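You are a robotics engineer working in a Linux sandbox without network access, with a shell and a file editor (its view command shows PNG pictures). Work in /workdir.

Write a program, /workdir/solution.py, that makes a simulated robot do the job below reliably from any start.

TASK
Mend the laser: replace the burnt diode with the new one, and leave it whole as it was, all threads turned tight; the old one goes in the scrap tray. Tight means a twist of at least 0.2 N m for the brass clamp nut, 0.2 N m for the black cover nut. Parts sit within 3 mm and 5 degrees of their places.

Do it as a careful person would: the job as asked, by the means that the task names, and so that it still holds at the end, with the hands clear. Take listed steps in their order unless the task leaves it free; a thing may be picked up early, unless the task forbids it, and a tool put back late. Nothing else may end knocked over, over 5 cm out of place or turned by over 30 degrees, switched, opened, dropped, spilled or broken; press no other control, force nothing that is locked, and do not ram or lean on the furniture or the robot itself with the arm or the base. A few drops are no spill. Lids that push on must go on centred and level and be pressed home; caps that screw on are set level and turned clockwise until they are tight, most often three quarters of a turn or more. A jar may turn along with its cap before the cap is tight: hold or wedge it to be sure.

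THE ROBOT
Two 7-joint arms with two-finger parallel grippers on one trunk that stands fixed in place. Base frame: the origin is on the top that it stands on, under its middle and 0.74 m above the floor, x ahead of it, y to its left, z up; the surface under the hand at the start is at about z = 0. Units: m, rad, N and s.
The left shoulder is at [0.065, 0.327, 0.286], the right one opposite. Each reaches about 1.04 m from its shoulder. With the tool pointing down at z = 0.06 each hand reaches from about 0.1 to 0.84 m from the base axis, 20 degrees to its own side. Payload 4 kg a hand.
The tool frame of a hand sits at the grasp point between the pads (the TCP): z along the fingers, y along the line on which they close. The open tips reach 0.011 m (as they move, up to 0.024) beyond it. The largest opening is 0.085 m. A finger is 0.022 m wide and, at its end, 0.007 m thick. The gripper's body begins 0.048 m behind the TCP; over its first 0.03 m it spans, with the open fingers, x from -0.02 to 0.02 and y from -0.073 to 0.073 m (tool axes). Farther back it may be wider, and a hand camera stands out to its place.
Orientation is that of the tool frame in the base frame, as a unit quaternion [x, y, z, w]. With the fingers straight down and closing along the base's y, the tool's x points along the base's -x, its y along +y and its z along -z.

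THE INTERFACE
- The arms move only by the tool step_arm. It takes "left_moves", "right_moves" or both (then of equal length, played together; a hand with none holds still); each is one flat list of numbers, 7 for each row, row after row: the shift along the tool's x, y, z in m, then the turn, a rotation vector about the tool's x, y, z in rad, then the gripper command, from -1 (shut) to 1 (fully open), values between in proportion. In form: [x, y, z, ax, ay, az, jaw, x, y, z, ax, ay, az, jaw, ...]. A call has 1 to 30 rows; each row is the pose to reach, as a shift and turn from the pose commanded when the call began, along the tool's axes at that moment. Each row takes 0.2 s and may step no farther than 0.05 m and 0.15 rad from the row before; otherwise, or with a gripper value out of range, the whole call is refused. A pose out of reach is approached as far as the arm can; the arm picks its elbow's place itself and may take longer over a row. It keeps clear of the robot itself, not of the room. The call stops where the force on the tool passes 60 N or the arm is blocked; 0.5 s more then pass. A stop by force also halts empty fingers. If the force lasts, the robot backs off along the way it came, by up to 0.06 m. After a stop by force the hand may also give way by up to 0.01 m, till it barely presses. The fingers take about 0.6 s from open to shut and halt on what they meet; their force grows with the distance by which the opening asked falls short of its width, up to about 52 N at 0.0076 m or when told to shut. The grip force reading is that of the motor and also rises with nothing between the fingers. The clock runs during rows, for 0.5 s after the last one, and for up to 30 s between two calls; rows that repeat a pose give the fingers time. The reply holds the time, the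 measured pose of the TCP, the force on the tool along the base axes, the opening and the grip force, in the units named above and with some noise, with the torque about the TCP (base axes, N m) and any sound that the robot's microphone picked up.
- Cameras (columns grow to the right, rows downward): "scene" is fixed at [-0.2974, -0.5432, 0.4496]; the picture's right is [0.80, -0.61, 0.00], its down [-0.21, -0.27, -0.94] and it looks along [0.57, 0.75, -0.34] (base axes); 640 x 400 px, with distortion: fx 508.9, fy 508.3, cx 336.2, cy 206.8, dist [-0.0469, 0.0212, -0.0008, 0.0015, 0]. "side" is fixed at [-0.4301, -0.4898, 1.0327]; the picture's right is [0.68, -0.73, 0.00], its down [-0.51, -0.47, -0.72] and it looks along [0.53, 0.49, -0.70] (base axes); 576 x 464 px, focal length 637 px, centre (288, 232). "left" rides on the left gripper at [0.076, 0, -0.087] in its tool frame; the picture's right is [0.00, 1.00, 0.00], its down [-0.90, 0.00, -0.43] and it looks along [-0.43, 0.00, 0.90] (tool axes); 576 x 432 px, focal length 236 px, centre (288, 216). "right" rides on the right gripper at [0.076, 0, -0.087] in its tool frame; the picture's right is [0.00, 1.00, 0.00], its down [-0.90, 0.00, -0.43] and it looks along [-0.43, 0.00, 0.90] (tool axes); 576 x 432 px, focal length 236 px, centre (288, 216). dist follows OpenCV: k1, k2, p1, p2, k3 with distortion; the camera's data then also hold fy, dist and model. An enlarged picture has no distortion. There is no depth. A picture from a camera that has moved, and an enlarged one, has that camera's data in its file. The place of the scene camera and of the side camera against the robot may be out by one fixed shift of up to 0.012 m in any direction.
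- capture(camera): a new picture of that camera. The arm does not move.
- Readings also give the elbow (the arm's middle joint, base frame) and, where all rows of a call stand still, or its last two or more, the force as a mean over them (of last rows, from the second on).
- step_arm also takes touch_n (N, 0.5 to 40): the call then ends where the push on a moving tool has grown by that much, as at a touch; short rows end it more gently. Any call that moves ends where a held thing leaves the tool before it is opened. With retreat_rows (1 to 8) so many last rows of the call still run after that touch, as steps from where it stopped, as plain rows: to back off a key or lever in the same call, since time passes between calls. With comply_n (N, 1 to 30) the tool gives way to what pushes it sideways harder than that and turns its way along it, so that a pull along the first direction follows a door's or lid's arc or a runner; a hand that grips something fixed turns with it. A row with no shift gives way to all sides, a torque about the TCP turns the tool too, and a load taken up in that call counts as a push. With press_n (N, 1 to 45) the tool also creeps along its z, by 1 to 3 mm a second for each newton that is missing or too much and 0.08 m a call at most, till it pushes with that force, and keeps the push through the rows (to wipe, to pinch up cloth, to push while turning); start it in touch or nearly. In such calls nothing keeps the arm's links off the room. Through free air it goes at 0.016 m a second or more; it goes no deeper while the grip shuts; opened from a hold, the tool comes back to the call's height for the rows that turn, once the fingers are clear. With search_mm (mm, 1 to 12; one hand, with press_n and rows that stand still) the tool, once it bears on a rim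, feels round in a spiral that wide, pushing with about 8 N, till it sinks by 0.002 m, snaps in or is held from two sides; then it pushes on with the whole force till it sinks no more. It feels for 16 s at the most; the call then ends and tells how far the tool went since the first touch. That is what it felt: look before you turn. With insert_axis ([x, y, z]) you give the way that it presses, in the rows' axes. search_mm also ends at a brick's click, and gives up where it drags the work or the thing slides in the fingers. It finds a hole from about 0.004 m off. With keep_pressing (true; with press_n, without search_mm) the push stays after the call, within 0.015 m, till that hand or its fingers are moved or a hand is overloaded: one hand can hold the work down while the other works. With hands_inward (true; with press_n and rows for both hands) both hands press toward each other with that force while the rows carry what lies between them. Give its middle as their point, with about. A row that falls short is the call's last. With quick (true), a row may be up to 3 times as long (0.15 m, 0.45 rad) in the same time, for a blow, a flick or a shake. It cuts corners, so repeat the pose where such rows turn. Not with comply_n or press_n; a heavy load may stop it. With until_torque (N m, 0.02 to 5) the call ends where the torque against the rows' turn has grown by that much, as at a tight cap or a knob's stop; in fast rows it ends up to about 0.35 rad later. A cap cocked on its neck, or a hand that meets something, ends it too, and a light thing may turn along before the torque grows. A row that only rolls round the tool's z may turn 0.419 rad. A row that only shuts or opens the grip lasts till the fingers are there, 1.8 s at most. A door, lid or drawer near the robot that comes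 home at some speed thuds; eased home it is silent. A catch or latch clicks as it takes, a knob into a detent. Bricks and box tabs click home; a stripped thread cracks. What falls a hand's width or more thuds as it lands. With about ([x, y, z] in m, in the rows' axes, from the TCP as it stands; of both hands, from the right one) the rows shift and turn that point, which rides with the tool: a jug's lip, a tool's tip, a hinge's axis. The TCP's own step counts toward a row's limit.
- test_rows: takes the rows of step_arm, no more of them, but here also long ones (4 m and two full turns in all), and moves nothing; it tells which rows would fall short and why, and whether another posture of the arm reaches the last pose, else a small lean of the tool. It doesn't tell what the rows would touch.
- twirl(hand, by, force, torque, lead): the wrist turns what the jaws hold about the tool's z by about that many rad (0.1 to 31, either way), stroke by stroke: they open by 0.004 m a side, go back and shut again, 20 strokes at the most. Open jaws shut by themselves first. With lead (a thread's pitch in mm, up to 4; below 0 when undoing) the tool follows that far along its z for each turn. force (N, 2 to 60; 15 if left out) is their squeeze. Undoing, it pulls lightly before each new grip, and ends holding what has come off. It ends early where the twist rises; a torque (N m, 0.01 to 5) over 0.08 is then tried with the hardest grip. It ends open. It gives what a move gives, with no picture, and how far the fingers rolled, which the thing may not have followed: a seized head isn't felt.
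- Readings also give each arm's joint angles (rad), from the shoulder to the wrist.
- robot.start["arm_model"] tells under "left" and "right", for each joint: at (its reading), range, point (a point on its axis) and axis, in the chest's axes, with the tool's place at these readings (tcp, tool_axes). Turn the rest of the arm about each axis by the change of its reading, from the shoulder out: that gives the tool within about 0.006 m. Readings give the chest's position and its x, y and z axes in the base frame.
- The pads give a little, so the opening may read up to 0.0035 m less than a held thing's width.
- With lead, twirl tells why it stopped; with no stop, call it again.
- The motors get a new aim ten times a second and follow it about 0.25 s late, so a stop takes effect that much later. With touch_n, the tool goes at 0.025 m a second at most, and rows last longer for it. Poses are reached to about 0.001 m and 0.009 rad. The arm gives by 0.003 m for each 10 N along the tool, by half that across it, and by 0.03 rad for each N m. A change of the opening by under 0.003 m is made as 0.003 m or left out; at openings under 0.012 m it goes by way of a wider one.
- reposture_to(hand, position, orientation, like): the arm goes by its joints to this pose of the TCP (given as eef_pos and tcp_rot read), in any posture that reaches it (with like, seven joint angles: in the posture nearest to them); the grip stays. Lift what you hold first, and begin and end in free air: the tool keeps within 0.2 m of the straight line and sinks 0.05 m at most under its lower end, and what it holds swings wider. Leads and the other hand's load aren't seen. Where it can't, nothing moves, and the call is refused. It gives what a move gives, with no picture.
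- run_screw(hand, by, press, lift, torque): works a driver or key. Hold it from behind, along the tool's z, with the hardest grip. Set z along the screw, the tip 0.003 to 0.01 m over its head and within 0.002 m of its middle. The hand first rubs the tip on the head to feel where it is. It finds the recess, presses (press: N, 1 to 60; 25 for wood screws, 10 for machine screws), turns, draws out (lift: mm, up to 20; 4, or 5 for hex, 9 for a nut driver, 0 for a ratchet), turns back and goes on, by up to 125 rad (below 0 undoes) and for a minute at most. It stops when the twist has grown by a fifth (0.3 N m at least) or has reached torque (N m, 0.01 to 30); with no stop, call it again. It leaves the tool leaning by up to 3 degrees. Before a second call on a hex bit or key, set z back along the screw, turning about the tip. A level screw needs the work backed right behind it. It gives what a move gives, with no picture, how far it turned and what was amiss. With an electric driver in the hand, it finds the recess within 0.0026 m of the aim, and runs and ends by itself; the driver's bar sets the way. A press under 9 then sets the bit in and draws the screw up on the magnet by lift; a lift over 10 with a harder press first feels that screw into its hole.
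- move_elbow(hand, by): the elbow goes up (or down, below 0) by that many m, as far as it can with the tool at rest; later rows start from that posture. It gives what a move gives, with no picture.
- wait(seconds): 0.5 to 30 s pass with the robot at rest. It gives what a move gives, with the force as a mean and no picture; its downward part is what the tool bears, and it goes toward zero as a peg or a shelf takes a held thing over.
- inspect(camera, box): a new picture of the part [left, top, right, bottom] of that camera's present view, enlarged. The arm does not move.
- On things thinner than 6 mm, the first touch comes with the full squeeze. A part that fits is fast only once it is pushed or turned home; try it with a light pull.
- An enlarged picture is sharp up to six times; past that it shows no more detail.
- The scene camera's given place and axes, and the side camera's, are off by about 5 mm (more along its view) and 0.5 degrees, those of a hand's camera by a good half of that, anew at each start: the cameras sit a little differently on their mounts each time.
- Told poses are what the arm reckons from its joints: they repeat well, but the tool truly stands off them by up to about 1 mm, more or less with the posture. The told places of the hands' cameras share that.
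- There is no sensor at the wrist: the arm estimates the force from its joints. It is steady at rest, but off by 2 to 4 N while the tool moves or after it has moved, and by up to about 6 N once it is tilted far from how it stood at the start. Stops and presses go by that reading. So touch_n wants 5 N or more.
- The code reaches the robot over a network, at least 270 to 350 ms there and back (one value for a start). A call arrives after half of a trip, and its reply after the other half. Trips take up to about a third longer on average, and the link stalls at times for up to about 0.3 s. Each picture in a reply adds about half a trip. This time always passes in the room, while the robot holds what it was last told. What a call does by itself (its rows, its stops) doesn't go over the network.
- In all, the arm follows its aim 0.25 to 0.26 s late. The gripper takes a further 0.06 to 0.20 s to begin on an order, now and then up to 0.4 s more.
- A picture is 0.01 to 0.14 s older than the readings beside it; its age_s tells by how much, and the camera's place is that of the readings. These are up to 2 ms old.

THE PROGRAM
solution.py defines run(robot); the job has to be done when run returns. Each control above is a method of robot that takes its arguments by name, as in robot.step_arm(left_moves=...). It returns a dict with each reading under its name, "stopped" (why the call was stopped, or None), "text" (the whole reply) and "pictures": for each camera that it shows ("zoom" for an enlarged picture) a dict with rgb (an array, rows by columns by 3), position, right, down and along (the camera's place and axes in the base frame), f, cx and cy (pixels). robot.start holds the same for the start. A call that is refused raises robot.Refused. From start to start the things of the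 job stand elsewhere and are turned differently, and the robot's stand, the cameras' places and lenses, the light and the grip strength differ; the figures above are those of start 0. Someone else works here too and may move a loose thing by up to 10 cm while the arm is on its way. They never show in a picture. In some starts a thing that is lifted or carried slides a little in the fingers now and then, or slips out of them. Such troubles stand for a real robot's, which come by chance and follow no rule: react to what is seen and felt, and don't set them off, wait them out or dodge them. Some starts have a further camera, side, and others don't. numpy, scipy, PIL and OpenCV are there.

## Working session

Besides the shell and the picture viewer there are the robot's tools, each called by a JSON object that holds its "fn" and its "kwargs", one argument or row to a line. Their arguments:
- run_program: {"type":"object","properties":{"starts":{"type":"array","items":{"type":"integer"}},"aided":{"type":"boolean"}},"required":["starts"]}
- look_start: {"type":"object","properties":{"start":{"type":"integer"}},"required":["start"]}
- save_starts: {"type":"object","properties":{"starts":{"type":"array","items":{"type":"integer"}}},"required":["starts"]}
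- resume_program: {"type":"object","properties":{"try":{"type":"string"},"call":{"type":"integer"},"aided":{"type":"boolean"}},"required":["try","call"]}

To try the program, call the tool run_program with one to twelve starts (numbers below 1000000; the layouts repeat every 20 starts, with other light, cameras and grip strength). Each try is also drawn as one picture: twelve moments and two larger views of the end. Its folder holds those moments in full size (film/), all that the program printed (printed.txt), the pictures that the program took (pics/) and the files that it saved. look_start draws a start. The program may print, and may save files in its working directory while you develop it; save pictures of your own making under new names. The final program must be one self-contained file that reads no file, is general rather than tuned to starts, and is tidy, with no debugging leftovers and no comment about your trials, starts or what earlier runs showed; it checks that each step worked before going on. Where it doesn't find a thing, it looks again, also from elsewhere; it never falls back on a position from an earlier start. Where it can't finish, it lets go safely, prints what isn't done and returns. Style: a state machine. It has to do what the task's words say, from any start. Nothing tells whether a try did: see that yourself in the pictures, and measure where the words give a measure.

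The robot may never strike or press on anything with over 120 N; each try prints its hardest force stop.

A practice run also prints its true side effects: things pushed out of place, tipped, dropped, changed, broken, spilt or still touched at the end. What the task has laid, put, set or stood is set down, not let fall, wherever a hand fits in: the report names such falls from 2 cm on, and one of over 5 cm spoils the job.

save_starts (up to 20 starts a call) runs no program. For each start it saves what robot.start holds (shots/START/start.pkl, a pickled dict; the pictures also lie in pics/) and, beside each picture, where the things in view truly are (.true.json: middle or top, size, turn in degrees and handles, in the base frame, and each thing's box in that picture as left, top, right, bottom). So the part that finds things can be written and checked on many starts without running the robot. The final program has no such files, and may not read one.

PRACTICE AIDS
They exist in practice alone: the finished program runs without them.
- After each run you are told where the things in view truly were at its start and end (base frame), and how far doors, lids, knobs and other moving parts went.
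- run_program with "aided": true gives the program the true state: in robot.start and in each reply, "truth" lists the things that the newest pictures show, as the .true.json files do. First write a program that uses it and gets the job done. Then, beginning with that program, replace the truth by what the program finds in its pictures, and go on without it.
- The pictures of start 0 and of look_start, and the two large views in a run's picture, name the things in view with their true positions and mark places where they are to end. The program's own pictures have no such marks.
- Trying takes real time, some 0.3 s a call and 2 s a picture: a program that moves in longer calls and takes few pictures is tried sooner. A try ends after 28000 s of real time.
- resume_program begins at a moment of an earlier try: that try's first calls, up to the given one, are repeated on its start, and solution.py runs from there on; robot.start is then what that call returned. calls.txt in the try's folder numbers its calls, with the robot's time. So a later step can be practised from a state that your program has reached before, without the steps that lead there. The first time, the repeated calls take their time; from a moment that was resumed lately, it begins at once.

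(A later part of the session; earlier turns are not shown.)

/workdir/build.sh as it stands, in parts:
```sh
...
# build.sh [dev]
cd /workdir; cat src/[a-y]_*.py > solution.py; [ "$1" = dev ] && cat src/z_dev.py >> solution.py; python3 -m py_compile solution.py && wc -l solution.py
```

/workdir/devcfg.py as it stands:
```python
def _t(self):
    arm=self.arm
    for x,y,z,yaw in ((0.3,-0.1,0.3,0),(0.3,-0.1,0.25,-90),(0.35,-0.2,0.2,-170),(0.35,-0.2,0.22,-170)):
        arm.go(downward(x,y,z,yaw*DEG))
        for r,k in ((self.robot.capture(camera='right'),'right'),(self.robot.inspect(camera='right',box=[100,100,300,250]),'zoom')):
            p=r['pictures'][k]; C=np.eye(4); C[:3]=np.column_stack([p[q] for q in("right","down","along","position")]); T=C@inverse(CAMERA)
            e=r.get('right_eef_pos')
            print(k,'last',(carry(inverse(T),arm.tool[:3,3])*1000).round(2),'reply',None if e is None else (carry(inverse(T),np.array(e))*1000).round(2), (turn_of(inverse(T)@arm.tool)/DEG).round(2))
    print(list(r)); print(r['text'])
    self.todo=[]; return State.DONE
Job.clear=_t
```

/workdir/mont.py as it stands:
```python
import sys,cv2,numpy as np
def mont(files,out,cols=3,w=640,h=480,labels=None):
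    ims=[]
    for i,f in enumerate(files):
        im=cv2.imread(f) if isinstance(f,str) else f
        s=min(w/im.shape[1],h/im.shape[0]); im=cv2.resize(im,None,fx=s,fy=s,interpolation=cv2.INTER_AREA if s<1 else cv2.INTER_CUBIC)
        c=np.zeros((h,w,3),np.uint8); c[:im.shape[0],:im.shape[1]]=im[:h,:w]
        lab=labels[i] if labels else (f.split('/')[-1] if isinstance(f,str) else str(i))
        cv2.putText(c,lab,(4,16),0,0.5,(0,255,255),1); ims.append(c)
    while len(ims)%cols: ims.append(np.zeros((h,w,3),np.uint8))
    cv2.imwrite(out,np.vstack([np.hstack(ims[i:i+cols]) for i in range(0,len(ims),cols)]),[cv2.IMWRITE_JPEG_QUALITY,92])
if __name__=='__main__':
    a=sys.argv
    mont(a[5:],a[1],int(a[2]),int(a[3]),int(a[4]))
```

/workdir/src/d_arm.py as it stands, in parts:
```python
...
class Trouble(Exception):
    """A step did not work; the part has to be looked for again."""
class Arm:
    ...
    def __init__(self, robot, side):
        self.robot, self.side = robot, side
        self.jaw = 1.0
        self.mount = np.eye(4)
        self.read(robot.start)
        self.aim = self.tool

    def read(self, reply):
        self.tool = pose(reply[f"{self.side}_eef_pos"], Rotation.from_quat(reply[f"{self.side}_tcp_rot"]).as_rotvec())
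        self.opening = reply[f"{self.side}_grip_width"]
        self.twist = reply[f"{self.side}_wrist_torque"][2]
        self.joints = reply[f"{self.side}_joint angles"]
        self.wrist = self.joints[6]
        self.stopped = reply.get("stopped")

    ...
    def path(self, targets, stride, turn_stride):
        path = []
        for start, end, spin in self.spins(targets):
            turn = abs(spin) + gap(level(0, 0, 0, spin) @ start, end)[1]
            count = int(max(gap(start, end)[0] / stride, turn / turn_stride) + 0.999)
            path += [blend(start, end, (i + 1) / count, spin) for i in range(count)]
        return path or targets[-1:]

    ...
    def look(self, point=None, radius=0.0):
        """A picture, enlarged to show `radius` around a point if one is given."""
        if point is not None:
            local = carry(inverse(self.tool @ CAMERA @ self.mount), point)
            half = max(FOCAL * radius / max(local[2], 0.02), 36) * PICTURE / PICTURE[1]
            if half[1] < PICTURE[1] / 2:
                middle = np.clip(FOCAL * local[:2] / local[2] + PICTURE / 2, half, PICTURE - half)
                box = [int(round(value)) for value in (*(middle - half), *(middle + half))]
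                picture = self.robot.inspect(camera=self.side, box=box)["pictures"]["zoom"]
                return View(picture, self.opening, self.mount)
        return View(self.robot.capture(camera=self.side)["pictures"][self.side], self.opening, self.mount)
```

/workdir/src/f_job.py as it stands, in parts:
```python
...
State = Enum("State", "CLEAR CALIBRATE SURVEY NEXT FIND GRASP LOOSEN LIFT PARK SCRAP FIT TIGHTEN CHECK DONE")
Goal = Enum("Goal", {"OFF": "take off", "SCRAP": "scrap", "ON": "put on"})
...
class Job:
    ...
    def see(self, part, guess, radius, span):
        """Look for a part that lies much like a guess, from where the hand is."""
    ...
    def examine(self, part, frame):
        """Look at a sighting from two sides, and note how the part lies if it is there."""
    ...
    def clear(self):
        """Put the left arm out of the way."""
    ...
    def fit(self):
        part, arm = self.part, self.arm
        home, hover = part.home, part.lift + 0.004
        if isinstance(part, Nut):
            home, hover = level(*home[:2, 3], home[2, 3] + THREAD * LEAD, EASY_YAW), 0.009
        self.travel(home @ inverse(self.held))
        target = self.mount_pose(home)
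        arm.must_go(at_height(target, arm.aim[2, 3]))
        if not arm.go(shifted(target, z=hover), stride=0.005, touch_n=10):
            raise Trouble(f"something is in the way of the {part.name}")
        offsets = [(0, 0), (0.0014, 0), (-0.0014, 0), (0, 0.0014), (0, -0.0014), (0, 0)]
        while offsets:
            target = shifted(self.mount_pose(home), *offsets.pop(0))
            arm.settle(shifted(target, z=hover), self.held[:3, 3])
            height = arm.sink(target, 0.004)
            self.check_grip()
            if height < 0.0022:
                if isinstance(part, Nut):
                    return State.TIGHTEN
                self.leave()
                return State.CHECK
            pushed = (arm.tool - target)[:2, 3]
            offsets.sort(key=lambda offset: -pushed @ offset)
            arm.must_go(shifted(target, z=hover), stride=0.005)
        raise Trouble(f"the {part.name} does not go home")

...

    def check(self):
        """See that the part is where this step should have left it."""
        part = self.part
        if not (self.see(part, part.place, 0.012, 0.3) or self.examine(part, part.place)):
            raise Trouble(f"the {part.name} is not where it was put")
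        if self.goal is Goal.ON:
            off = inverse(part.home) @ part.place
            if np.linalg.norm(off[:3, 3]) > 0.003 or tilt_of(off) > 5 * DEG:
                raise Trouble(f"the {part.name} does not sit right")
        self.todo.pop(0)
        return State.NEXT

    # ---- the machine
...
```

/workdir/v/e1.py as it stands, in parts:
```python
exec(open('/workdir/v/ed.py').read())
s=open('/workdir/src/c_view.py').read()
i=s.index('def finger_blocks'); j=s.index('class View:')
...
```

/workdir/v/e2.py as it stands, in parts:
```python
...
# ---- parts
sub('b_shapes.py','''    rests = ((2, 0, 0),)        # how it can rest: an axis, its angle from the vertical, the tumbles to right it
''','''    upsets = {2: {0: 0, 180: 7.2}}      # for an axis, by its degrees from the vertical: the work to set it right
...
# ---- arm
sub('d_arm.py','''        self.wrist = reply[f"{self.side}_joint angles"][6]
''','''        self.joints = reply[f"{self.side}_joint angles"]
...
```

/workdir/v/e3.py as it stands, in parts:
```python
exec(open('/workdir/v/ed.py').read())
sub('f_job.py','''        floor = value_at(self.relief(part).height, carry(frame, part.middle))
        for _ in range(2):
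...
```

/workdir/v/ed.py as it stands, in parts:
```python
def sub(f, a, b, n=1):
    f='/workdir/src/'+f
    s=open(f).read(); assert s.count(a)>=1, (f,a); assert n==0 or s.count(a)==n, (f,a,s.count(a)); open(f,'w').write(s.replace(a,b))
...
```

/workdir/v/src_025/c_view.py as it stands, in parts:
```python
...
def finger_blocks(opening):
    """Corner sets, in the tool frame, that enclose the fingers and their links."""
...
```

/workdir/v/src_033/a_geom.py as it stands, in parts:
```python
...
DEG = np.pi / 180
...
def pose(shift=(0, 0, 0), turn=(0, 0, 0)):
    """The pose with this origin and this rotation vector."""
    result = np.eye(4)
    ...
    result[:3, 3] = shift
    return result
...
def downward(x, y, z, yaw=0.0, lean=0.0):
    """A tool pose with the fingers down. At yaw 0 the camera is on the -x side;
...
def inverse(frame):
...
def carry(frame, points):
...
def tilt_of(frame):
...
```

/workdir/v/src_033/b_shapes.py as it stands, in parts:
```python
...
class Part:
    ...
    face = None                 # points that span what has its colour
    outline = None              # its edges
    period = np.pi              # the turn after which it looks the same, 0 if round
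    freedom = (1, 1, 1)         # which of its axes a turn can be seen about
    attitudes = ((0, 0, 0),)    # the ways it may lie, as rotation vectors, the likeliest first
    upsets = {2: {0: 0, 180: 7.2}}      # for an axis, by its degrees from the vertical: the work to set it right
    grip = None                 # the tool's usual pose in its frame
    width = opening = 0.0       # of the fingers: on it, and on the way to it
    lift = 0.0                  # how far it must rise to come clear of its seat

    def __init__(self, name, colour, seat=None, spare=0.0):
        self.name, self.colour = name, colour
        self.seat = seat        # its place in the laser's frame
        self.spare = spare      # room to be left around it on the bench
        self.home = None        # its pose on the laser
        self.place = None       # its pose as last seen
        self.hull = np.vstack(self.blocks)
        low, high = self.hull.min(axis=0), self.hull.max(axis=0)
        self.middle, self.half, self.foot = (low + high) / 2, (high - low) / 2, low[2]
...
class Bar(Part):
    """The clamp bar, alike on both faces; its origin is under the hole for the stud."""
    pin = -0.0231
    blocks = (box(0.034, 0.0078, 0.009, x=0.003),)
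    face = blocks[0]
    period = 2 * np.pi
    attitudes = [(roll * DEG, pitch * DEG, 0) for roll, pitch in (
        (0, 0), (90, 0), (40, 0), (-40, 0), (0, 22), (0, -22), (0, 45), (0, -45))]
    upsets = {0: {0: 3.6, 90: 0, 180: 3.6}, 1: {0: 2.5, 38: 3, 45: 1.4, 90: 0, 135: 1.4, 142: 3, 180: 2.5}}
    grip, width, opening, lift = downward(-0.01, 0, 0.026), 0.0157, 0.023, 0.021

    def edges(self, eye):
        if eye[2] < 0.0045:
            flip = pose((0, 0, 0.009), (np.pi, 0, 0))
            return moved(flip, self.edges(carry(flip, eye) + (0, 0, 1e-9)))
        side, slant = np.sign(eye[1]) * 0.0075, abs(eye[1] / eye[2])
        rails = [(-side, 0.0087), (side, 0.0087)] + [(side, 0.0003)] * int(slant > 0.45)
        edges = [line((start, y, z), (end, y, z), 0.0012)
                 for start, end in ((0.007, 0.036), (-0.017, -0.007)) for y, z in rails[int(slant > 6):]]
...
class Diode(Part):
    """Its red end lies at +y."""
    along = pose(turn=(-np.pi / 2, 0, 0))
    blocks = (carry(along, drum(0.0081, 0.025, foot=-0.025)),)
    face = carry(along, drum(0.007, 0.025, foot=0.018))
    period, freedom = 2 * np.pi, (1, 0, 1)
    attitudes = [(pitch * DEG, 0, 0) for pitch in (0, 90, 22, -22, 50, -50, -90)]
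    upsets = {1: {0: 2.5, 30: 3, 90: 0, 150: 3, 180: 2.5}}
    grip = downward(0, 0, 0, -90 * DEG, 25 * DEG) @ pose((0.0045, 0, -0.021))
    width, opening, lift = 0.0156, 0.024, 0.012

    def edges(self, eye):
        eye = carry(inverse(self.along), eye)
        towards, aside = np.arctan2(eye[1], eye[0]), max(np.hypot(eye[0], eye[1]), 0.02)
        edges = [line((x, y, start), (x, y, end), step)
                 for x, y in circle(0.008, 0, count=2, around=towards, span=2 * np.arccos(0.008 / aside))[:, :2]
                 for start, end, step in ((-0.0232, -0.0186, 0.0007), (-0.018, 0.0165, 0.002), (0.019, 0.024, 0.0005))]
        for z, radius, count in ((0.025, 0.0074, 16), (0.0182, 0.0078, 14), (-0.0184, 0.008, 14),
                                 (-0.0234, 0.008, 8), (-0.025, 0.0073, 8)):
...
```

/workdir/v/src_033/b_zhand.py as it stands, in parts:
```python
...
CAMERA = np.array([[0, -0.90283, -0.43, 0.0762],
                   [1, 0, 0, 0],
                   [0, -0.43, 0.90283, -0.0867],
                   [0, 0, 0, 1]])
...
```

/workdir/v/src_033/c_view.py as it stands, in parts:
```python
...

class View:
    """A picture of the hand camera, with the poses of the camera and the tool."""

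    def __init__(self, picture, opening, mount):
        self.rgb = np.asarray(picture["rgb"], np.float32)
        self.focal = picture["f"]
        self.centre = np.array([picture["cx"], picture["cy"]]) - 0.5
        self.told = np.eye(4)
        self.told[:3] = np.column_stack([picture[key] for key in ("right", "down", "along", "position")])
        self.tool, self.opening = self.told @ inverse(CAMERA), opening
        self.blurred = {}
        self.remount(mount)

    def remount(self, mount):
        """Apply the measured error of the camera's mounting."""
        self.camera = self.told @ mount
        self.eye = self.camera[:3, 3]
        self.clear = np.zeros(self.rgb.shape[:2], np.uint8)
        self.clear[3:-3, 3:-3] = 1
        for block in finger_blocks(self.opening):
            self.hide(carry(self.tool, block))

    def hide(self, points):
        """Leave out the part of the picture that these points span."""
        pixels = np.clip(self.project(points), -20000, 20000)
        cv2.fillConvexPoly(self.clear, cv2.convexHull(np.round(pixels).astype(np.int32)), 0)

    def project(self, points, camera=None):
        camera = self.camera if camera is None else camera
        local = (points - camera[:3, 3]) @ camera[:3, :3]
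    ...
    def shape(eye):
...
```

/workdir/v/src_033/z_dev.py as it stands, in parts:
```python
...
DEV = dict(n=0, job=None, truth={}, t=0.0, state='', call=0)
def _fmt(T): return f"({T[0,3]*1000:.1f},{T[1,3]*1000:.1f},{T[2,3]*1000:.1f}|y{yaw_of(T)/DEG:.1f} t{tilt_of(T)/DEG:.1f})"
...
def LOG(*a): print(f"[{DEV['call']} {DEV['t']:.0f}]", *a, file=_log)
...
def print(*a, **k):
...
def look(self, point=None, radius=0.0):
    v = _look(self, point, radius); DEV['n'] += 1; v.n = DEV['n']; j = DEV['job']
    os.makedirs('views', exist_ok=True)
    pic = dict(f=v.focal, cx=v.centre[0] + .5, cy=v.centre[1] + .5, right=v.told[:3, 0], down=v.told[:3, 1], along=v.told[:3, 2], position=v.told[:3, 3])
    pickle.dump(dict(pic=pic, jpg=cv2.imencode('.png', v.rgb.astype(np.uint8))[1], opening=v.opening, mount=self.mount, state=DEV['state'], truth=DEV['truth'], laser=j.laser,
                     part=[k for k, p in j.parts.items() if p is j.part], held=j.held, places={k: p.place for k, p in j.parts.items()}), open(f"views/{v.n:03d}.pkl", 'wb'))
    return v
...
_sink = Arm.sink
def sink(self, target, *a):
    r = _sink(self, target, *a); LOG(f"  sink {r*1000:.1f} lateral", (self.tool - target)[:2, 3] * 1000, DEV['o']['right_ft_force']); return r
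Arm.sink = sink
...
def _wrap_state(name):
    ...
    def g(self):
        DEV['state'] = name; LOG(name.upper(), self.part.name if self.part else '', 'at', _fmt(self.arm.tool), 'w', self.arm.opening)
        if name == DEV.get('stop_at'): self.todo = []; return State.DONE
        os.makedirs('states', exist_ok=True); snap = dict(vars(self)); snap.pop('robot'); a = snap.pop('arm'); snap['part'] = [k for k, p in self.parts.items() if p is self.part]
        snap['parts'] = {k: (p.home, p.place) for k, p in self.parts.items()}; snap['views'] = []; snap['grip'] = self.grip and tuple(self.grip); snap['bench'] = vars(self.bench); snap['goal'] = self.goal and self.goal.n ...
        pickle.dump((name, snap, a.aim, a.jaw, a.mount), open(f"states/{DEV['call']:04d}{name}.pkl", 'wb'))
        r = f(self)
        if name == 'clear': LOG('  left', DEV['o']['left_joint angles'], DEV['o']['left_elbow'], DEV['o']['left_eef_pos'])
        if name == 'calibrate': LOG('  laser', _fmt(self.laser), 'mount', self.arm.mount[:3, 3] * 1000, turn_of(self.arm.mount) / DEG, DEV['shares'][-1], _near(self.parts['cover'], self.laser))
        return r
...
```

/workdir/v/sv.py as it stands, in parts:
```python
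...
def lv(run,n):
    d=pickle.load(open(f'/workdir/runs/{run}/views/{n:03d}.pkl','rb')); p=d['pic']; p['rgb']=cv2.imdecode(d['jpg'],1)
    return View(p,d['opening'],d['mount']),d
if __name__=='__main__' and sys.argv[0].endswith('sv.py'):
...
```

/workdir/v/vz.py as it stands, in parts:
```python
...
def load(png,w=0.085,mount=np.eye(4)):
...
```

```bash
cd /workdir && rm devcfg.py; cat > v/t23.py <<'E'
exec(open('/workdir/v/vz.py').read())
import re
rows=[]
for r in sorted(os.listdir('runs')):
    if r[:3] not in sys.argv[1:] or not os.path.exists(f'runs/{r}/log.txt'): continue
    s=r.split('start')[1]
    off=np.zeros(3)
    if os.path.exists(f'shots/{s}/start.pkl'):
        d=pickle.load(open(f'shots/{s}/start.pkl','rb')); p=d['pictures']['right']
        C=np.eye(4); C[:3]=np.column_stack([p[k] for k in("right","down","along","position")])
        off=carry(inverse(C@inverse(CAMERA)),np.array(d['right_eef_pos']))*1000
    L=open(f'runs/{r}/log.txt').read()
    def g(name): 
        a=np.array([[float(x) for x in m] for m in re.findall(rf'held#\d+ {name} change.*?vs nominal\(([-\d.]+),([-\d.]+),([-\d.]+)',L)])
        return np.median(a,axis=0) if len(a) else np.full(3,np.nan)
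    c,sh,n,b,di=g('red cover'),g('heat shield'),g('.... ?.? c.... nut'),g('clamp bar'),g('new diode')
    rows.append([*off,c[1],c[2],sh[1],sh[2],n[2],b[2],di[1],di[2]])
    print(r[4:].ljust(9),off.round(1),'cover',c[1:].round(1),'shield',sh[1:].round(1),'nutz',n[2].round(1),'barz',b[2].round(1),'diode',di[1:].round(1))
A=np.array(rows); A=A[~np.isnan(A).any(1)]
print(A.mean(0).round(2)); print(A.std(0).round(2)); print(np.corrcoef(A.T)[:3].round(2))
E
python3 v/t23.py 030 031 033
```

```text
start21   [-0.1 -0.  -0.1] cover [-0.6  0.2] shield [-0.4  0.9] nutz 0.3 barz -0.3 diode [-0.1  0.1]
start23   [-0.3  0.1 -0.7] cover [-0.2  0.3] shield [0.2 0.2] nutz 0.6 barz -0.4 diode [ 0.  -0.5]
start24   [-0.2  0.2 -0.2] cover [-0.6  0.4] shield [-0.2  0.2] nutz 0.3 barz 0.3 diode [-0.4 -3. ]
start26   [ 0.2  0.2 -0. ] cover [-0.1 -0.1] shield [0.1 0.7] nutz -0.1 barz 0.2 diode [ 0.3 -0.8]
start27   [-0.6 -0.3 -0.2] cover [-0.5  0.6] shield [-0.8 -5.7] nutz 0.8 barz 0.9 diode [0. 0.]
start31   [ 0.1  0.  -0.3] cover [-0.7  0. ] shield [-1.4 -0.2] nutz 0.4 barz 1.0 diode [ 0.6 -0.2]
start32   [ 0.1 -0.2  0.1] cover [-0.2  0.1] shield [0.2 0. ] nutz 0.4 barz 0.4 diode [0.2 0.1]
start33   [ 0.2 -0.  -0.6] cover [-0.9  0.3] shield [0.  0.2] nutz 0.4 barz 0.4 diode [-0.1  1. ]
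start35   [ 0.   0.1 -0.2] cover [0.  0.2] shield [0.3 0.3] nutz 0.5 barz 0.3 diode [-0.4  0.4]
start36   [-0.2  0.2 -0.2] cover [-0.3  0.1] shield [-0.5  0.9] nutz 0.0 barz 0.6 diode [0.4 0.5]
start37   [ 0.1 -0.  -0.2] cover [ 0.3 -0.2] shield [-0.1  0.3] nutz 0.8 barz 0.1 diode [0.1 1. ]
start38   [-0.1  0.2 -0.3] cover [-0.2  0.2] shield [0.1 0.5] nutz -0.3 barz 1.3 diode [-0.2 -0.1]
start40   [-0.5 -0.3 -0.4] cover [-0.3 -2.1] shield [0.3 0.8] nutz 0.0 barz 0.7 diode [ 0.3 -1.6]
start41   [-0.6 -0.2 -0.6] cover [ 0.1 -0.2] shield [-0.4  0. ] nutz 0.1 barz 1.5 diode [0.4 0.4]
start42   [-0.1  0.2 -0.2] cover [-0.4 -0.4] shield [0.3 0.2] nutz 0.2 barz 2.2 diode [0.4 0.2]
start43   [-0.3  0.1 -0.5] cover [ 0.7 -0.1] shield [-1.2 -0.1] nutz 0.5 barz 1.1 diode [-0.1  1. ]
start45   [ 0.1  0.2 -0.3] cover [-0.6  0.7] shield [ 0.3 -4.1] nutz 0.3 barz -0.1 diode [-0.1  0.8]
start46   [-0.1  0.2 -0.2] cover [-0.6 -0.3] shield [0.9 0.2] nutz 0.3 barz 0.5 diode [-0.4  0.1]
start47   [-0.2 -0.  -0.4] cover [-1.   0.1] shield [-0.8 -0.1] nutz 0.3 barz 0.8 diode [-0.3 -0.1]
start48   [ 0.   0.4 -0.1] cover [ 0.  -0.1] shield [-0.5  0. ] nutz 0.4 barz 0.3 diode [-0.2 -0.2]
start49   [-0.1  0.3 -0.2] cover [0.1 0.2] shield [0.6 0.8] nutz 0.6 barz -0.2 diode [-0.4 -0.1]
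start50   [-0.5  0.  -0.4] cover [-0.2 -5. ] shield [-0.2  0.4] nutz 0.0 barz 0.6 diode [0.2 0. ]
start54   [-0.3 -0.1 -0.4] cover [-0.2  0.5] shield [0.2 0.6] nutz 0.4 barz -0.1 diode [0.2 0.8]
start59   [-0.4 -0.3 -0.4] cover [-1.7  0.3] shield [0.6 0.3] nutz -0.1 barz 0.0 diode [ 0.  -0.3]
start202  [-0.  -0.4 -0.3] cover [nan nan] shield [nan nan] nutz -0.3 barz nan diode [nan nan]
start203  [-0.   0.   0.2] cover [-1.1 -4.9] shield [ 0.8 -0.3] nutz -0.2 barz 2.6 diode [ 0.2 -0.1]
start206  [-0.2 -0.3 -0.3] cover [-1.7  0.3] shield [-0.7  0.8] nutz 1.4 barz 0.3 diode [-0.1  0.2]
start207  [-0.1  0.1 -0.3] cover [-0.5  0.3] shield [-0.9 -4.3] nutz 0.4 barz -0.2 diode [-0.2 -0.4]
start212  [-0.2  0.1 -0.2] cover [-0.1  0.2] shield [0.6 0.1] nutz 0.3 barz 1.1 diode [ 0.  -0.6]
start213  [-0.6 -0.2 -0.5] cover [-1.4  1. ] shield [-0.3  0.5] nutz -0.4 barz 0.2 diode [-3.1 -2.4]
start214  [-0.3  0.1 -0.2] cover [-0.1  0.8] shield [0.1 0.4] nutz 0.5 barz 2.0 diode [0.2 0.4]
start215  [-0.1 -0.4 -0.3] cover [-0.3  0.6] shield [-0.2  0.3] nutz 0.2 barz 1.2 diode [ 0.  -0.4]
start216  [-0.5  0.1 -0.1] cover [-0.2 -4.8] shield [-0.1 -5.8] nutz 0.3 barz 1.0 diode [0. 1.]
start217  [-0.1  0.1 -0.2] cover [0.5 0. ] shield [-0.7 -0.2] nutz -0.1 barz -0.6 diode [0.3 0.1]
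start218  [-1.  -0.4 -0.5] cover [-1.7  0.3] shield [-0.6  1.2] nutz 2.2 barz 2.5 diode [-1.4 -1.2]
start219  [-0.2  0.2 -0.2] cover [-1.3  0. ] shield [0.2 0.1] nutz 0.2 barz 0.5 diode [-0.4 -2.4]
[-0.2   0.01 -0.27 -0.46 -0.3  -0.12 -0.28  0.34  0.65 -0.11 -0.19]
[0.26 0.2  0.18 0.59 1.49 0.55 1.74 0.46 0.79 0.62 0.95]
[[ 1.    0.48  0.43  0.28  0.16  0.19  0.09 -0.29 -0.31  0.4   0.29]
 [ 0.48  1.    0.33  0.4  -0.08  0.15 -0.07 -0.28 -0.17  0.15  0.06]
 [ 0.43  0.33  1.    0.13 -0.25  0.27 -0.14 -0.18  0.12  0.27  0.  ]]
```

```bash
cd /workdir && python3 - <<'E'
exec(open('/workdir/v/ed.py').read())
sub('c_view.py','''class View:
    """A picture of the hand camera, with the poses of the camera and the tool."""

    def __init__(self, picture, opening, mount):
        self.rgb = np.asarray(picture["rgb"], np.float32)
        self.focal = picture["f"]
        self.centre = np.array([picture["cx"], picture["cy"]]) - 0.5
        self.told = np.eye(4)
        self.told[:3] = np.column_stack([picture[key] for key in ("right", "down", "along", "position")])
        self.tool, self.opening = self.told @ inverse(CAMERA), opening
        self.blurred = {}
        self.remount(mount)

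    def remount(self, mount):
        """Apply the measured error of the camera's mounting."""
        self.camera = self.told @ mount
        self.eye = self.camera[:3, 3]
        self.clear = np.zeros(self.rgb.shape[:2], np.uint8)
        self.clear[3:-3, 3:-3] = 1
        for block in finger_blocks(self.opening):
            self.hide(carry(self.tool, block))
''','''def camera_of(picture):
    """The camera's pose as the robot tells it."""
    camera = np.eye(4)
    camera[:3] = np.column_stack([picture[key] for key in ("right", "down", "along", "position")])
    return camera


class View:
    """A picture of the hand camera, with the poses of the camera and the tool."""

    def __init__(self, picture, camera, tool, opening):
        self.rgb = np.asarray(picture["rgb"], np.float32)
        self.focal = picture["f"]
        self.centre = np.array([picture["cx"], picture["cy"]]) - 0.5
        self.camera, self.eye, self.tool = camera, camera[:3, 3], tool
        self.blurred = {}
        self.clear = np.zeros(self.rgb.shape[:2], np.uint8)
        self.clear[3:-3, 3:-3] = 1
        for block in finger_blocks(opening):
            self.hide(carry(tool, block))
''')
sub('d_arm.py','''        self.mount = np.eye(4)
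''','''        self.mount = np.eye(4)  # the camera's true pose in its told one
        self.offsets = []       # at each picture, of the tool from where the camera's told pose puts it
''')
sub('d_arm.py','''                picture = self.robot.inspect(camera=self.side, box=box)["pictures"]["zoom"]
                return View(picture, self.opening, self.mount)
        return View(self.robot.capture(camera=self.side)["pictures"][self.side], self.opening, self.mount)
''','''                return self.view(self.robot.inspect(camera=self.side, box=box)["pictures"]["zoom"])
        return self.view(self.robot.capture(camera=self.side)["pictures"][self.side])

    def view(self, picture):
        camera = camera_of(picture)
        tool = camera @ inverse(CAMERA)
        self.offsets.append(carry(inverse(tool), self.tool[:3, 3]) * (1, 1, 0))
        return View(picture, camera @ self.mount, tool @ pose(np.median(self.offsets, axis=0)), self.opening)
''')
# seat tolerance
sub('b_shapes.py','''    lift = 0.0                  # how far it must rise to come clear of its seat
''','''    lift = 0.0                  # how far it must rise to come clear of its seat
    proud = 0.0035              # stopped this far over its seat, it has not gone in
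''')
sub('b_shapes.py','''    grip, width, opening, lift = downward(-0.01, 0, 0.026), 0.0157, 0.023, 0.021
''','''    grip, width, opening, lift, proud = downward(-0.01, 0, 0.026), 0.0157, 0.023, 0.021, 0.0042
''')
sub('b_shapes.py','''    width, opening, lift = 0.0156, 0.024, 0.012
''','''    width, opening, lift, proud = 0.0156, 0.024, 0.012, 0.0022
''')
sub('f_job.py','''            if height < 0.0022:
''','''            if height < part.proud:
''')
sub('f_job.py','''    def check(self):
        """See that the part is where this step should have left it."""
        part = self.part
        if not (self.see(part, part.place, 0.012, 0.3) or self.examine(part, part.place)):
            raise Trouble(f"the {part.name} is not where it was put")
        if self.goal is Goal.ON:
            off = inverse(part.home) @ part.place
            if np.linalg.norm(off[:3, 3]) > 0.003 or tilt_of(off) > 5 * DEG:
                raise Trouble(f"the {part.name} does not sit right")
        self.todo.pop(0)
        return State.NEXT
''','''    def sits_right(self):
        off = inverse(self.part.home) @ self.part.place
        return self.goal is not Goal.ON or (np.linalg.norm(off[:3, 3]) < 0.003 and tilt_of(off) < 5 * DEG)

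    def check(self):
        """See that the part is where this step should have left it; in doubt, from two more sides."""
        part = self.part
        if not (self.see(part, part.place, 0.012, 0.3) and self.sits_right()):
            if not self.examine(part, part.place):
                raise Trouble(f"the {part.name} is not where it was put")
            if not self.sits_right():
                raise Trouble(f"the {part.name} does not sit right")
        self.todo.pop(0)
        return State.NEXT
''')
# dev hooks
sub('z_dev.py','''    pic = dict(f=v.focal,''','''    v.told = v.camera @ inverse(self.mount); v.opening = self.opening
    pic = dict(f=v.focal,''')
sub('z_dev.py','opening=v.opening, mount=self.mount,','opening=v.opening, mount=self.mount, tool=v.tool,')
sub('z_dev.py',"""DEV['shares'][-1], _near""","""max(DEV['shares'][-15:]), 'off', np.median(self.arm.offsets, axis=0) * 1000, _near""")
s=open('v/sv.py').read().replace("return View(p,d['opening'],d['mount']),d","C=camera_of(p); v=View(p,C@d['mount'],d.get('tool',C@inverse(CAMERA)),d['opening']); v.opening=d['opening']; v.told=C\n    return v,d"); open('v/sv.py','w').write(s)
E
grep -n "remount\|\.told\|view\.opening\|\.opening" src/[a-y]*.py | grep -v "part\.\|grip\.\|arm\." ; ./build.sh dev; python3 v/sinks.py 030 031 033 | grep -A1 "diode\|cover$\|shield"
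```

```text
1919 solution.py
new diode 
   21:3.9[0.1] 3.7 3.6 3.7 0.1 | 23:-0.3[-0.5] | 24:-0.7[-3.3] | 26:-0.1[-0.8] | 27:-0.3[-0.0] | 31:3.0[-0.3] 3.2 0.0 | 32:-0.2[0.1] | 33:1.0[1.0] | 35:-0.4[0.3] | 36:2.2[0.5] | 37:0.4[0.9] | 38:-0.4[-0.0] | 40:0.0[-1.6] | 41:1.1[0.4] | 42:2.1[0.1] | 43:-0.2[-0.1] | 45:0.3[0.8] | 46:-0.1[0.1] | 47:0.4[-0.1] | 48:-0.2[-0.1] | 49:-0.0[-0.2] | 50:0.8[0.1] | 54:0.0[0.7] | 59:3.4[-0.4] 4.0 -0.2 | 203:-0.4[-0.1] | 206:3.5[0.1] 3.8 3.8 4.0 1.5 | 207:0.1[-0.5] | 212:-0.0[-0.6] | 213:2.8[-2.4] 2.1 | 214:0.4[0.3] | 215:0.0[-0.5] | 216:0.0[0.8] | 217:0.3[0.1] | 218:4.3[0.3] | 218:4.8[-1.2] 4.7 4.9 5.0 4.8 0.2
--
heat shield 
   21:0.3[1.0] | 23:0.1[0.2] | 24:0.2[0.1] | 26:0.4[0.8] | 27:0.3[-5.7] | 31:-0.1[-0.2] | 32:-0.3[-0.1] | 33:0.4[0.2] | 35:0.7[0.3] | 36:0.6[1.1] | 37:0.7[0.3] | 38:0.6[0.6] | 40:0.8[0.8] | 41:-0.3[-0.0] | 42:0.2[0.5] | 43:-0.5[-0.1] | 45:0.3[-4.1] | 46:0.4[0.3] | 47:0.1[-0.1] | 48:0.5[0.1] | 49:0.5[0.9] | 50:0.5[0.4] | 54:0.9[1.0] | 59:0.6[0.5] | 203:0.3[-0.2] | 206:1.0[0.8] | 207:-0.0[-4.8] | 212:0.1[0.1] | 213:1.0[0.5] | 214:0.8[0.4] | 215:0.6[0.3] | 216:0.8[-5.8] | 217:-0.0[-0.2] | 218:0.9[1.3]
```

```bash
cd /workdir && python3 - <<'E'
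exec(open('/workdir/v/ed.py').read())
sub('z_dev.py','''    r = _sink(self, target, *a); LOG(f"  sink {r*1000:.1f} lateral", (self.tool - target)[:2, 3] * 1000, DEV['o']['right_ft_force']); return r''',
'''    r = _sink(self, target, *a); j = DEV['job']
    LOG(f"  sink {r*1000:.1f} lateral", ((self.tool - target)[:2, 3] * 1000).round(1), DEV['o']['right_ft_force'], 'aim' + _fmt(inverse(j.part.home) @ target @ j.held) + ' is' + _fmt(inverse(j.part.home) @ self.tool @ j.held) if DEV['state'] == 'fit' else ''); return r''')
E
./build.sh dev
```

```text
1920 solution.py
```

{"fn": "run_program", "kwargs": {
  "starts": [202,219,218,213,42,21,206,31,59,305,308,314],
  "aided": true
}}

```text
start 202: the program ran to its end; ended at 1790 s after 994 calls; force stops 0; side effects: none; picture: runs/038_start202/film.png
truly, at the start (base frame, m): diode middle [0.347, 0.018, 0.008], turned 178.0 degrees; red laser cover middle [0.21, 0.22, 0.07], turned -90.0 degrees; black cover nut middle [0.21, 0.288, 0.11], turned -90.0 degrees; black cover nut middle [0.21, 0.152, 0.11], turned -90.0 degrees; scrap tray top [0.149, 0.021, 0.004], turned 50.0 degrees; diode keeper middle [0.308, -0.042, 0.01], turned -78.0 degrees; laser leaflet middle [0.495, 0.235, 0.133], turned -91.0 degrees; scrap tray middle [0.149, 0.021, 0.013], turned -130.0 degrees
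truly, at the end (base frame, m): diode middle [0.228, 0.237, 0.042], turned -90.0 degrees; red laser cover middle [0.21, 0.221, 0.07], turned -90.0 degrees; black cover nut middle [0.21, 0.288, 0.11], turned -38.0 degrees; black cover nut middle [0.21, 0.152, 0.11], turned -83.0 degrees; burnt diode middle [0.159, 0.027, 0.012], turned 76.0 degrees; scrap tray top [0.149, 0.021, 0.004], turned 50.0 degrees; scrap tray middle [0.149, 0.021, 0.013], turned -130.0 degrees; laser leaflet middle [0.495, 0.235, 0.133], turned -91.0 degrees; diode keeper middle [0.308, -0.042, 0.01], turned -78.0 degrees
the laser is mended
time 1789.5 calls 994 pics 77 cpu 34

start 219: the program ran to its end; ended at 1629 s after 898 calls; force stops 0; side effects: none; picture: runs/038_start219/film.png
truly, at the start (base frame, m): diode middle [0.255, -0.06, 0.008], turned 157.0 degrees; red laser cover middle [0.26, 0.17, 0.07], turned -90.0 degrees; black cover nut middle [0.26, 0.238, 0.11], turned -90.0 degrees; black cover nut middle [0.26, 0.102, 0.11], turned -90.0 degrees; scrap tray top [0.092, -0.163, 0.004], turned 128.0 degrees; laser leaflet middle [0.503, 0.238, 0.133], turned -75.0 degrees; diode keeper middle [0.35, -0.065, 0.01], turned -90.0 degrees
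truly, at the end (base frame, m): diode middle [0.278, 0.186, 0.042], turned -90.0 degrees; red laser cover middle [0.259, 0.169, 0.069], turned -90.0 degrees; black cover nut middle [0.26, 0.238, 0.11], turned -94.0 degrees; black cover nut middle [0.26, 0.102, 0.11], turned -97.0 degrees; burnt diode middle [0.096, -0.152, 0.012], turned 79.0 degrees; scrap tray top [0.092, -0.163, 0.004], turned 128.0 degrees; laser leaflet middle [0.503, 0.238, 0.133], turned -75.0 degrees; diode keeper middle [0.35, -0.065, 0.01], turned -90.0 degrees; scrap tray middle [0.092, -0.163, 0.013], turned -52.0 degrees
fit: something is in the way of the new diode
the laser is mended
time 1629.3 calls 898 pics 84 cpu 36

start 218: the program ran to its end; ended at 1621 s after 892 calls; force stops 0; side effects: none; picture: runs/038_start218/film.png
truly, at the start (base frame, m): diode middle [0.455, 0.026, 0.008], turned 136.0 degrees; red laser cover middle [0.31, 0.17, 0.07], turned -90.0 degrees; black cover nut middle [0.31, 0.238, 0.11], turned -90.0 degrees; black cover nut middle [0.31, 0.102, 0.11], turned -90.0 degrees; scrap tray top [0.189, -0.13, 0.004], turned 106.0 degrees; diode keeper middle [0.4, -0.065, 0.01], turned -90.0 degrees; laser leaflet middle [0.619, 0.17, 0.133], turned -90.0 degrees; scrap tray middle [0.189, -0.13, 0.013], turned -74.0 degrees
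truly, at the end (base frame, m): diode middle [0.328, 0.187, 0.042], turned -90.0 degrees; red laser cover middle [0.31, 0.17, 0.069], turned -90.0 degrees; black cover nut middle [0.31, 0.238, 0.11], turned -92.0 degrees; black cover nut middle [0.31, 0.102, 0.11], turned -94.0 degrees; burnt diode middle [0.194, -0.122, 0.012], turned 58.0 degrees; scrap tray top [0.189, -0.13, 0.004], turned 106.0 degrees; diode keeper middle [0.4, -0.065, 0.01], turned -90.0 degrees; laser leaflet middle [0.619, 0.17, 0.133], turned -90.0 degrees; scrap tray middle [0.189, -0.13, 0.013], turned -74.0 degrees
the laser is mended
time 1620.5 calls 892 pics 74 cpu 29

start 213: the program ran to its end; ended at 1960 s after 1232 calls; force stops 0; side effects: none; picture: runs/038_start213/film.png
truly, at the start (base frame, m): diode middle [0.279, -0.046, 0.012], turned 140.0 degrees; red laser cover middle [0.21, 0.17, 0.07], turned -90.0 degrees; black cover nut middle [0.21, 0.238, 0.11], turned -90.0 degrees; black cover nut middle [0.21, 0.102, 0.11], turned -90.0 degrees; scrap tray top [0.225, -0.184, 0.004], turned 95.0 degrees; laser leaflet middle [0.458, 0.222, 0.133], turned -75.0 degrees; diode keeper middle [0.215, -0.026, 0.01], turned -109.0 degrees; scrap tray middle [0.225, -0.184, 0.013], turned -85.0 degrees
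truly, at the end (base frame, m): diode middle [0.228, 0.186, 0.042], turned -90.0 degrees; red laser cover middle [0.21, 0.17, 0.069], turned -90.0 degrees; black cover nut middle [0.21, 0.238, 0.11], turned -90.0 degrees; black cover nut middle [0.21, 0.102, 0.11], turned -99.0 degrees; burnt diode middle [0.232, -0.18, 0.012], turned 41.0 degrees; scrap tray top [0.226, -0.184, 0.004], turned 95.0 degrees; diode keeper middle [0.215, -0.026, 0.01], turned -109.0 degrees; laser leaflet middle [0.458, 0.222, 0.133], turned -75.0 degrees; scrap tray middle [0.226, -0.184, 0.013], turned -85.0 degrees
the laser is mended
time 1959.3 calls 1232 pics 79 cpu 33

start 42: the program ran to its end; ended at 1680 s after 964 calls; force stops 0; side effects: none; picture: runs/038_start42/film.png
truly, at the start (base frame, m): diode middle [0.347, 0.019, 0.008], turned 178.0 degrees; red laser cover middle [0.21, 0.22, 0.07], turned -90.0 degrees; black cover nut middle [0.21, 0.288, 0.11], turned -90.0 degrees; black cover nut middle [0.21, 0.152, 0.11], turned -90.0 degrees; scrap tray top [0.149, 0.021, 0.004], turned 50.0 degrees; diode keeper middle [0.308, -0.042, 0.01], turned -78.0 degrees; laser leaflet middle [0.495, 0.236, 0.133], turned -91.0 degrees; scrap tray middle [0.149, 0.021, 0.013], turned -130.0 degrees
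truly, at the end (base frame, m): diode middle [0.228, 0.237, 0.042], turned -90.0 degrees; red laser cover middle [0.209, 0.22, 0.07], turned -90.0 degrees; black cover nut middle [0.21, 0.288, 0.11], turned -29.0 degrees; black cover nut middle [0.21, 0.152, 0.11], turned -87.0 degrees; burnt diode middle [0.151, 0.028, 0.012], turned 76.0 degrees; scrap tray top [0.149, 0.021, 0.004], turned 50.0 degrees; scrap tray middle [0.149, 0.021, 0.013], turned -130.0 degrees; laser leaflet middle [0.495, 0.236, 0.133], turned -91.0 degrees; diode keeper middle [0.308, -0.042, 0.01], turned -78.0 degrees
the laser is mended
time 1680.2 calls 964 pics 77 cpu 33

start 21: the program ran to its end; ended at 1747 s after 1087 calls; force stops 0; side effects: none; picture: runs/038_start21/film.png
truly, at the start (base frame, m): diode middle [0.348, 0.021, 0.008], turned -96.0 degrees; red laser cover middle [0.21, 0.17, 0.07], turned -90.0 degrees; black cover nut middle [0.21, 0.238, 0.11], turned -90.0 degrees; black cover nut middle [0.21, 0.102, 0.11], turned -90.0 degrees; scrap tray top [0.258, -0.2, 0.004], turned 54.0 degrees; laser leaflet middle [0.474, 0.296, 0.133], turned -93.0 degrees; diode keeper middle [0.3, -0.065, 0.01], turned -90.0 degrees; scrap tray middle [0.258, -0.2, 0.013], turned -126.0 degrees
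truly, at the end (base frame, m): diode middle [0.227, 0.187, 0.042], turned -90.0 degrees; red laser cover middle [0.21, 0.171, 0.069], turned -90.0 degrees; black cover nut middle [0.21, 0.238, 0.11], turned -94.0 degrees; black cover nut middle [0.21, 0.102, 0.11], turned -94.0 degrees; burnt diode middle [0.266, -0.197, 0.012], turned 33.0 degrees; scrap tray top [0.258, -0.2, 0.004], turned 54.0 degrees; diode keeper middle [0.3, -0.065, 0.01], turned -90.0 degrees; laser leaflet middle [0.474, 0.296, 0.133], turned -93.0 degrees; scrap tray middle [0.258, -0.2, 0.013], turned -126.0 degrees
fit: the red cover is not in the fingers
the laser is mended
time 1746.6 calls 1087 pics 90 cpu 34

start 206: the program ran to its end; ended at 1667 s after 989 calls; force stops 0; side effects: none; picture: runs/038_start206/film.png
truly, at the start (base frame, m): diode middle [0.065, 0.146, 0.008], turned -81.0 degrees; red laser cover middle [0.16, 0.12, 0.07], turned -90.0 degrees; black cover nut middle [0.16, 0.188, 0.11], turned -90.0 degrees; black cover nut middle [0.16, 0.052, 0.11], turned -90.0 degrees; scrap tray top [0.085, -0.163, 0.004], turned 100.0 degrees; laser leaflet middle [0.435, 0.177, 0.133], turned -86.0 degrees; diode keeper middle [0.25, -0.115, 0.01], turned -90.0 degrees
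truly, at the end (base frame, m): diode middle [0.177, 0.137, 0.042], turned -90.0 degrees; red laser cover middle [0.16, 0.12, 0.069], turned -90.0 degrees; black cover nut middle [0.16, 0.188, 0.11], turned -94.0 degrees; black cover nut middle [0.16, 0.052, 0.11], turned 171.0 degrees; burnt diode middle [0.098, -0.155, 0.012], turned 81.0 degrees; scrap tray top [0.085, -0.163, 0.004], turned 100.0 degrees; diode keeper middle [0.25, -0.115, 0.01], turned -90.0 degrees; laser leaflet middle [0.435, 0.177, 0.133], turned -86.0 degrees; scrap tray middle [0.085, -0.163, 0.013], turned -80.0 degrees
the laser is mended
time 1667.0 calls 989 pics 74 cpu 30

start 31: the program ran to its end; ended at 1549 s after 905 calls; force stops 0; side effects: none; picture: runs/038_start31/film.png
truly, at the start (base frame, m): diode middle [0.204, 0.136, 0.008], turned -9.0 degrees; red laser cover middle [0.31, 0.17, 0.07], turned -90.0 degrees; black cover nut middle [0.31, 0.238, 0.11], turned -90.0 degrees; black cover nut middle [0.31, 0.102, 0.11], turned -90.0 degrees; scrap tray top [0.212, -0.126, 0.004], turned 116.0 degrees; laser leaflet middle [0.545, 0.253, 0.133], turned -77.0 degrees; diode keeper middle [0.4, -0.065, 0.01], turned -90.0 degrees; scrap tray middle [0.212, -0.126, 0.013], turned -64.0 degrees
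truly, at the end (base frame, m): diode middle [0.328, 0.187, 0.042], turned -90.0 degrees; red laser cover middle [0.31, 0.17, 0.069], turned -90.0 degrees; black cover nut middle [0.31, 0.238, 0.11], turned -4.0 degrees; black cover nut middle [0.31, 0.102, 0.11], turned -179.0 degrees; burnt diode middle [0.212, -0.114, 0.012], turned 54.0 degrees; scrap tray top [0.212, -0.126, 0.004], turned 116.0 degrees; laser leaflet middle [0.545, 0.253, 0.133], turned -77.0 degrees; diode keeper middle [0.4, -0.065, 0.01], turned -90.0 degrees; scrap tray middle [0.212, -0.126, 0.013], turned -64.0 degrees
grasp: the clamp bar is no longer there
the laser is mended
time 1549.0 calls 905 pics 83 cpu 36

start 59: the program ran to its end; ended at 1683 s after 957 calls; force stops 0; side effects: none; picture: runs/038_start59/film.png
truly, at the start (base frame, m): diode middle [0.255, -0.06, 0.008], turned 157.0 degrees; red laser cover middle [0.26, 0.17, 0.07], turned -90.0 degrees; black cover nut middle [0.26, 0.238, 0.11], turned -90.0 degrees; black cover nut middle [0.26, 0.102, 0.11], turned -90.0 degrees; scrap tray top [0.092, -0.163, 0.004], turned 128.0 degrees; diode keeper middle [0.35, -0.065, 0.01], turned -90.0 degrees; laser leaflet middle [0.503, 0.238, 0.133], turned -75.0 degrees; scrap tray middle [0.092, -0.163, 0.013], turned -52.0 degrees
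truly, at the end (base frame, m): diode middle [0.278, 0.186, 0.042], turned -89.0 degrees; red laser cover middle [0.26, 0.171, 0.07], turned -90.0 degrees; black cover nut middle [0.26, 0.238, 0.11], turned -91.0 degrees; black cover nut middle [0.26, 0.102, 0.11], turned -82.0 degrees; scrap tray top [0.092, -0.163, 0.004], turned 128.0 degrees; laser leaflet middle [0.503, 0.238, 0.133], turned -75.0 degrees; diode keeper middle [0.35, -0.065, 0.01], turned -90.0 degrees; scrap tray middle [0.092, -0.163, 0.013], turned -52.0 degrees
park: the black cover nut is not in the fingers
the laser is mended
time 1682.6 calls 957 pics 84 cpu 36

start 305: the program ran to its end; ended at 1539 s after 880 calls; force stops 0; side effects: none; picture: runs/038_start305/film.png
truly, at the start (base frame, m): diode middle [0.229, -0.141, 0.008], turned 33.0 degrees; red laser cover middle [0.26, 0.12, 0.07], turned -90.0 degrees; black cover nut middle [0.26, 0.188, 0.11], turned -90.0 degrees; black cover nut middle [0.26, 0.052, 0.11], turned -90.0 degrees; scrap tray top [0.11, -0.183, 0.004], turned 126.0 degrees; laser leaflet middle [0.486, 0.153, 0.133], turned -88.0 degrees; diode keeper middle [0.35, -0.115, 0.01], turned -90.0 degrees
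truly, at the end (base frame, m): diode middle [0.278, 0.137, 0.042], turned -90.0 degrees; red laser cover middle [0.26, 0.12, 0.069], turned -90.0 degrees; black cover nut middle [0.26, 0.188, 0.11], turned 136.0 degrees; black cover nut middle [0.26, 0.052, 0.11], turned -92.0 degrees; burnt diode middle [0.118, -0.176, 0.012], turned 70.0 degrees; scrap tray top [0.11, -0.183, 0.004], turned 126.0 degrees; laser leaflet middle [0.486, 0.153, 0.133], turned -88.0 degrees; diode keeper middle [0.35, -0.115, 0.01], turned -90.0 degrees; scrap tray middle [0.11, -0.183, 0.013], turned -54.0 degrees
the laser is mended
time 1538.7 calls 880 pics 76 cpu 34

start 308: the program ran to its end; ended at 1558 s after 874 calls; force stops 0; side effects: none; picture: runs/038_start308/film.png
truly, at the start (base frame, m): diode middle [0.329, -0.135, 0.012], turned -82.0 degrees; red laser cover middle [0.21, 0.17, 0.07], turned -90.0 degrees; black cover nut middle [0.21, 0.238, 0.11], turned -90.0 degrees; black cover nut middle [0.21, 0.102, 0.11], turned -90.0 degrees; scrap tray top [0.045, -0.154, 0.004], turned 115.0 degrees; laser leaflet middle [0.464, 0.233, 0.133], turned -98.0 degrees; diode keeper middle [0.333, -0.068, 0.01], turned -66.0 degrees
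truly, at the end (base frame, m): diode middle [0.228, 0.186, 0.042], turned -89.0 degrees; red laser cover middle [0.21, 0.17, 0.069], turned -90.0 degrees; black cover nut middle [0.21, 0.238, 0.11], turned -89.0 degrees; black cover nut middle [0.21, 0.102, 0.11], turned -97.0 degrees; burnt diode middle [0.052, -0.145, 0.012], turned 96.0 degrees; scrap tray top [0.045, -0.154, 0.004], turned 115.0 degrees; laser leaflet middle [0.464, 0.233, 0.133], turned -98.0 degrees; diode keeper middle [0.333, -0.068, 0.01], turned -66.0 degrees; scrap tray middle [0.045, -0.154, 0.013], turned -65.0 degrees
the laser is mended
time 1557.9 calls 874 pics 79 cpu 34

start 314: the program ran to its end; ended at 1582 s after 921 calls; force stops 0; side effects: none; picture: runs/038_start314/film.png
truly, at the start (base frame, m): diode middle [0.295, -0.025, 0.008], turned -23.0 degrees; red laser cover middle [0.26, 0.12, 0.07], turned -90.0 degrees; black cover nut middle [0.26, 0.188, 0.11], turned -90.0 degrees; black cover nut middle [0.26, 0.052, 0.11], turned -90.0 degrees; scrap tray top [0.116, -0.112, 0.004], turned 83.0 degrees; laser leaflet middle [0.503, 0.192, 0.133], turned -97.0 degrees; diode keeper middle [0.35, -0.115, 0.01], turned -90.0 degrees; scrap tray middle [0.116, -0.112, 0.013], turned -97.0 degrees
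truly, at the end (base frame, m): diode middle [0.278, 0.137, 0.042], turned -90.0 degrees; red laser cover middle [0.26, 0.12, 0.069], turned -90.0 degrees; black cover nut middle [0.26, 0.188, 0.11], turned -92.0 degrees; black cover nut middle [0.26, 0.052, 0.11], turned -97.0 degrees; burnt diode middle [0.12, -0.105, 0.012], turned 76.0 degrees; scrap tray top [0.116, -0.112, 0.004], turned 83.0 degrees; laser leaflet middle [0.503, 0.192, 0.133], turned -97.0 degrees; diode keeper middle [0.35, -0.115, 0.01], turned -90.0 degrees; scrap tray middle [0.116, -0.112, 0.013], turned -97.0 degrees
the laser is mended
time 1581.8 calls 921 pics 86 cpu 39
```

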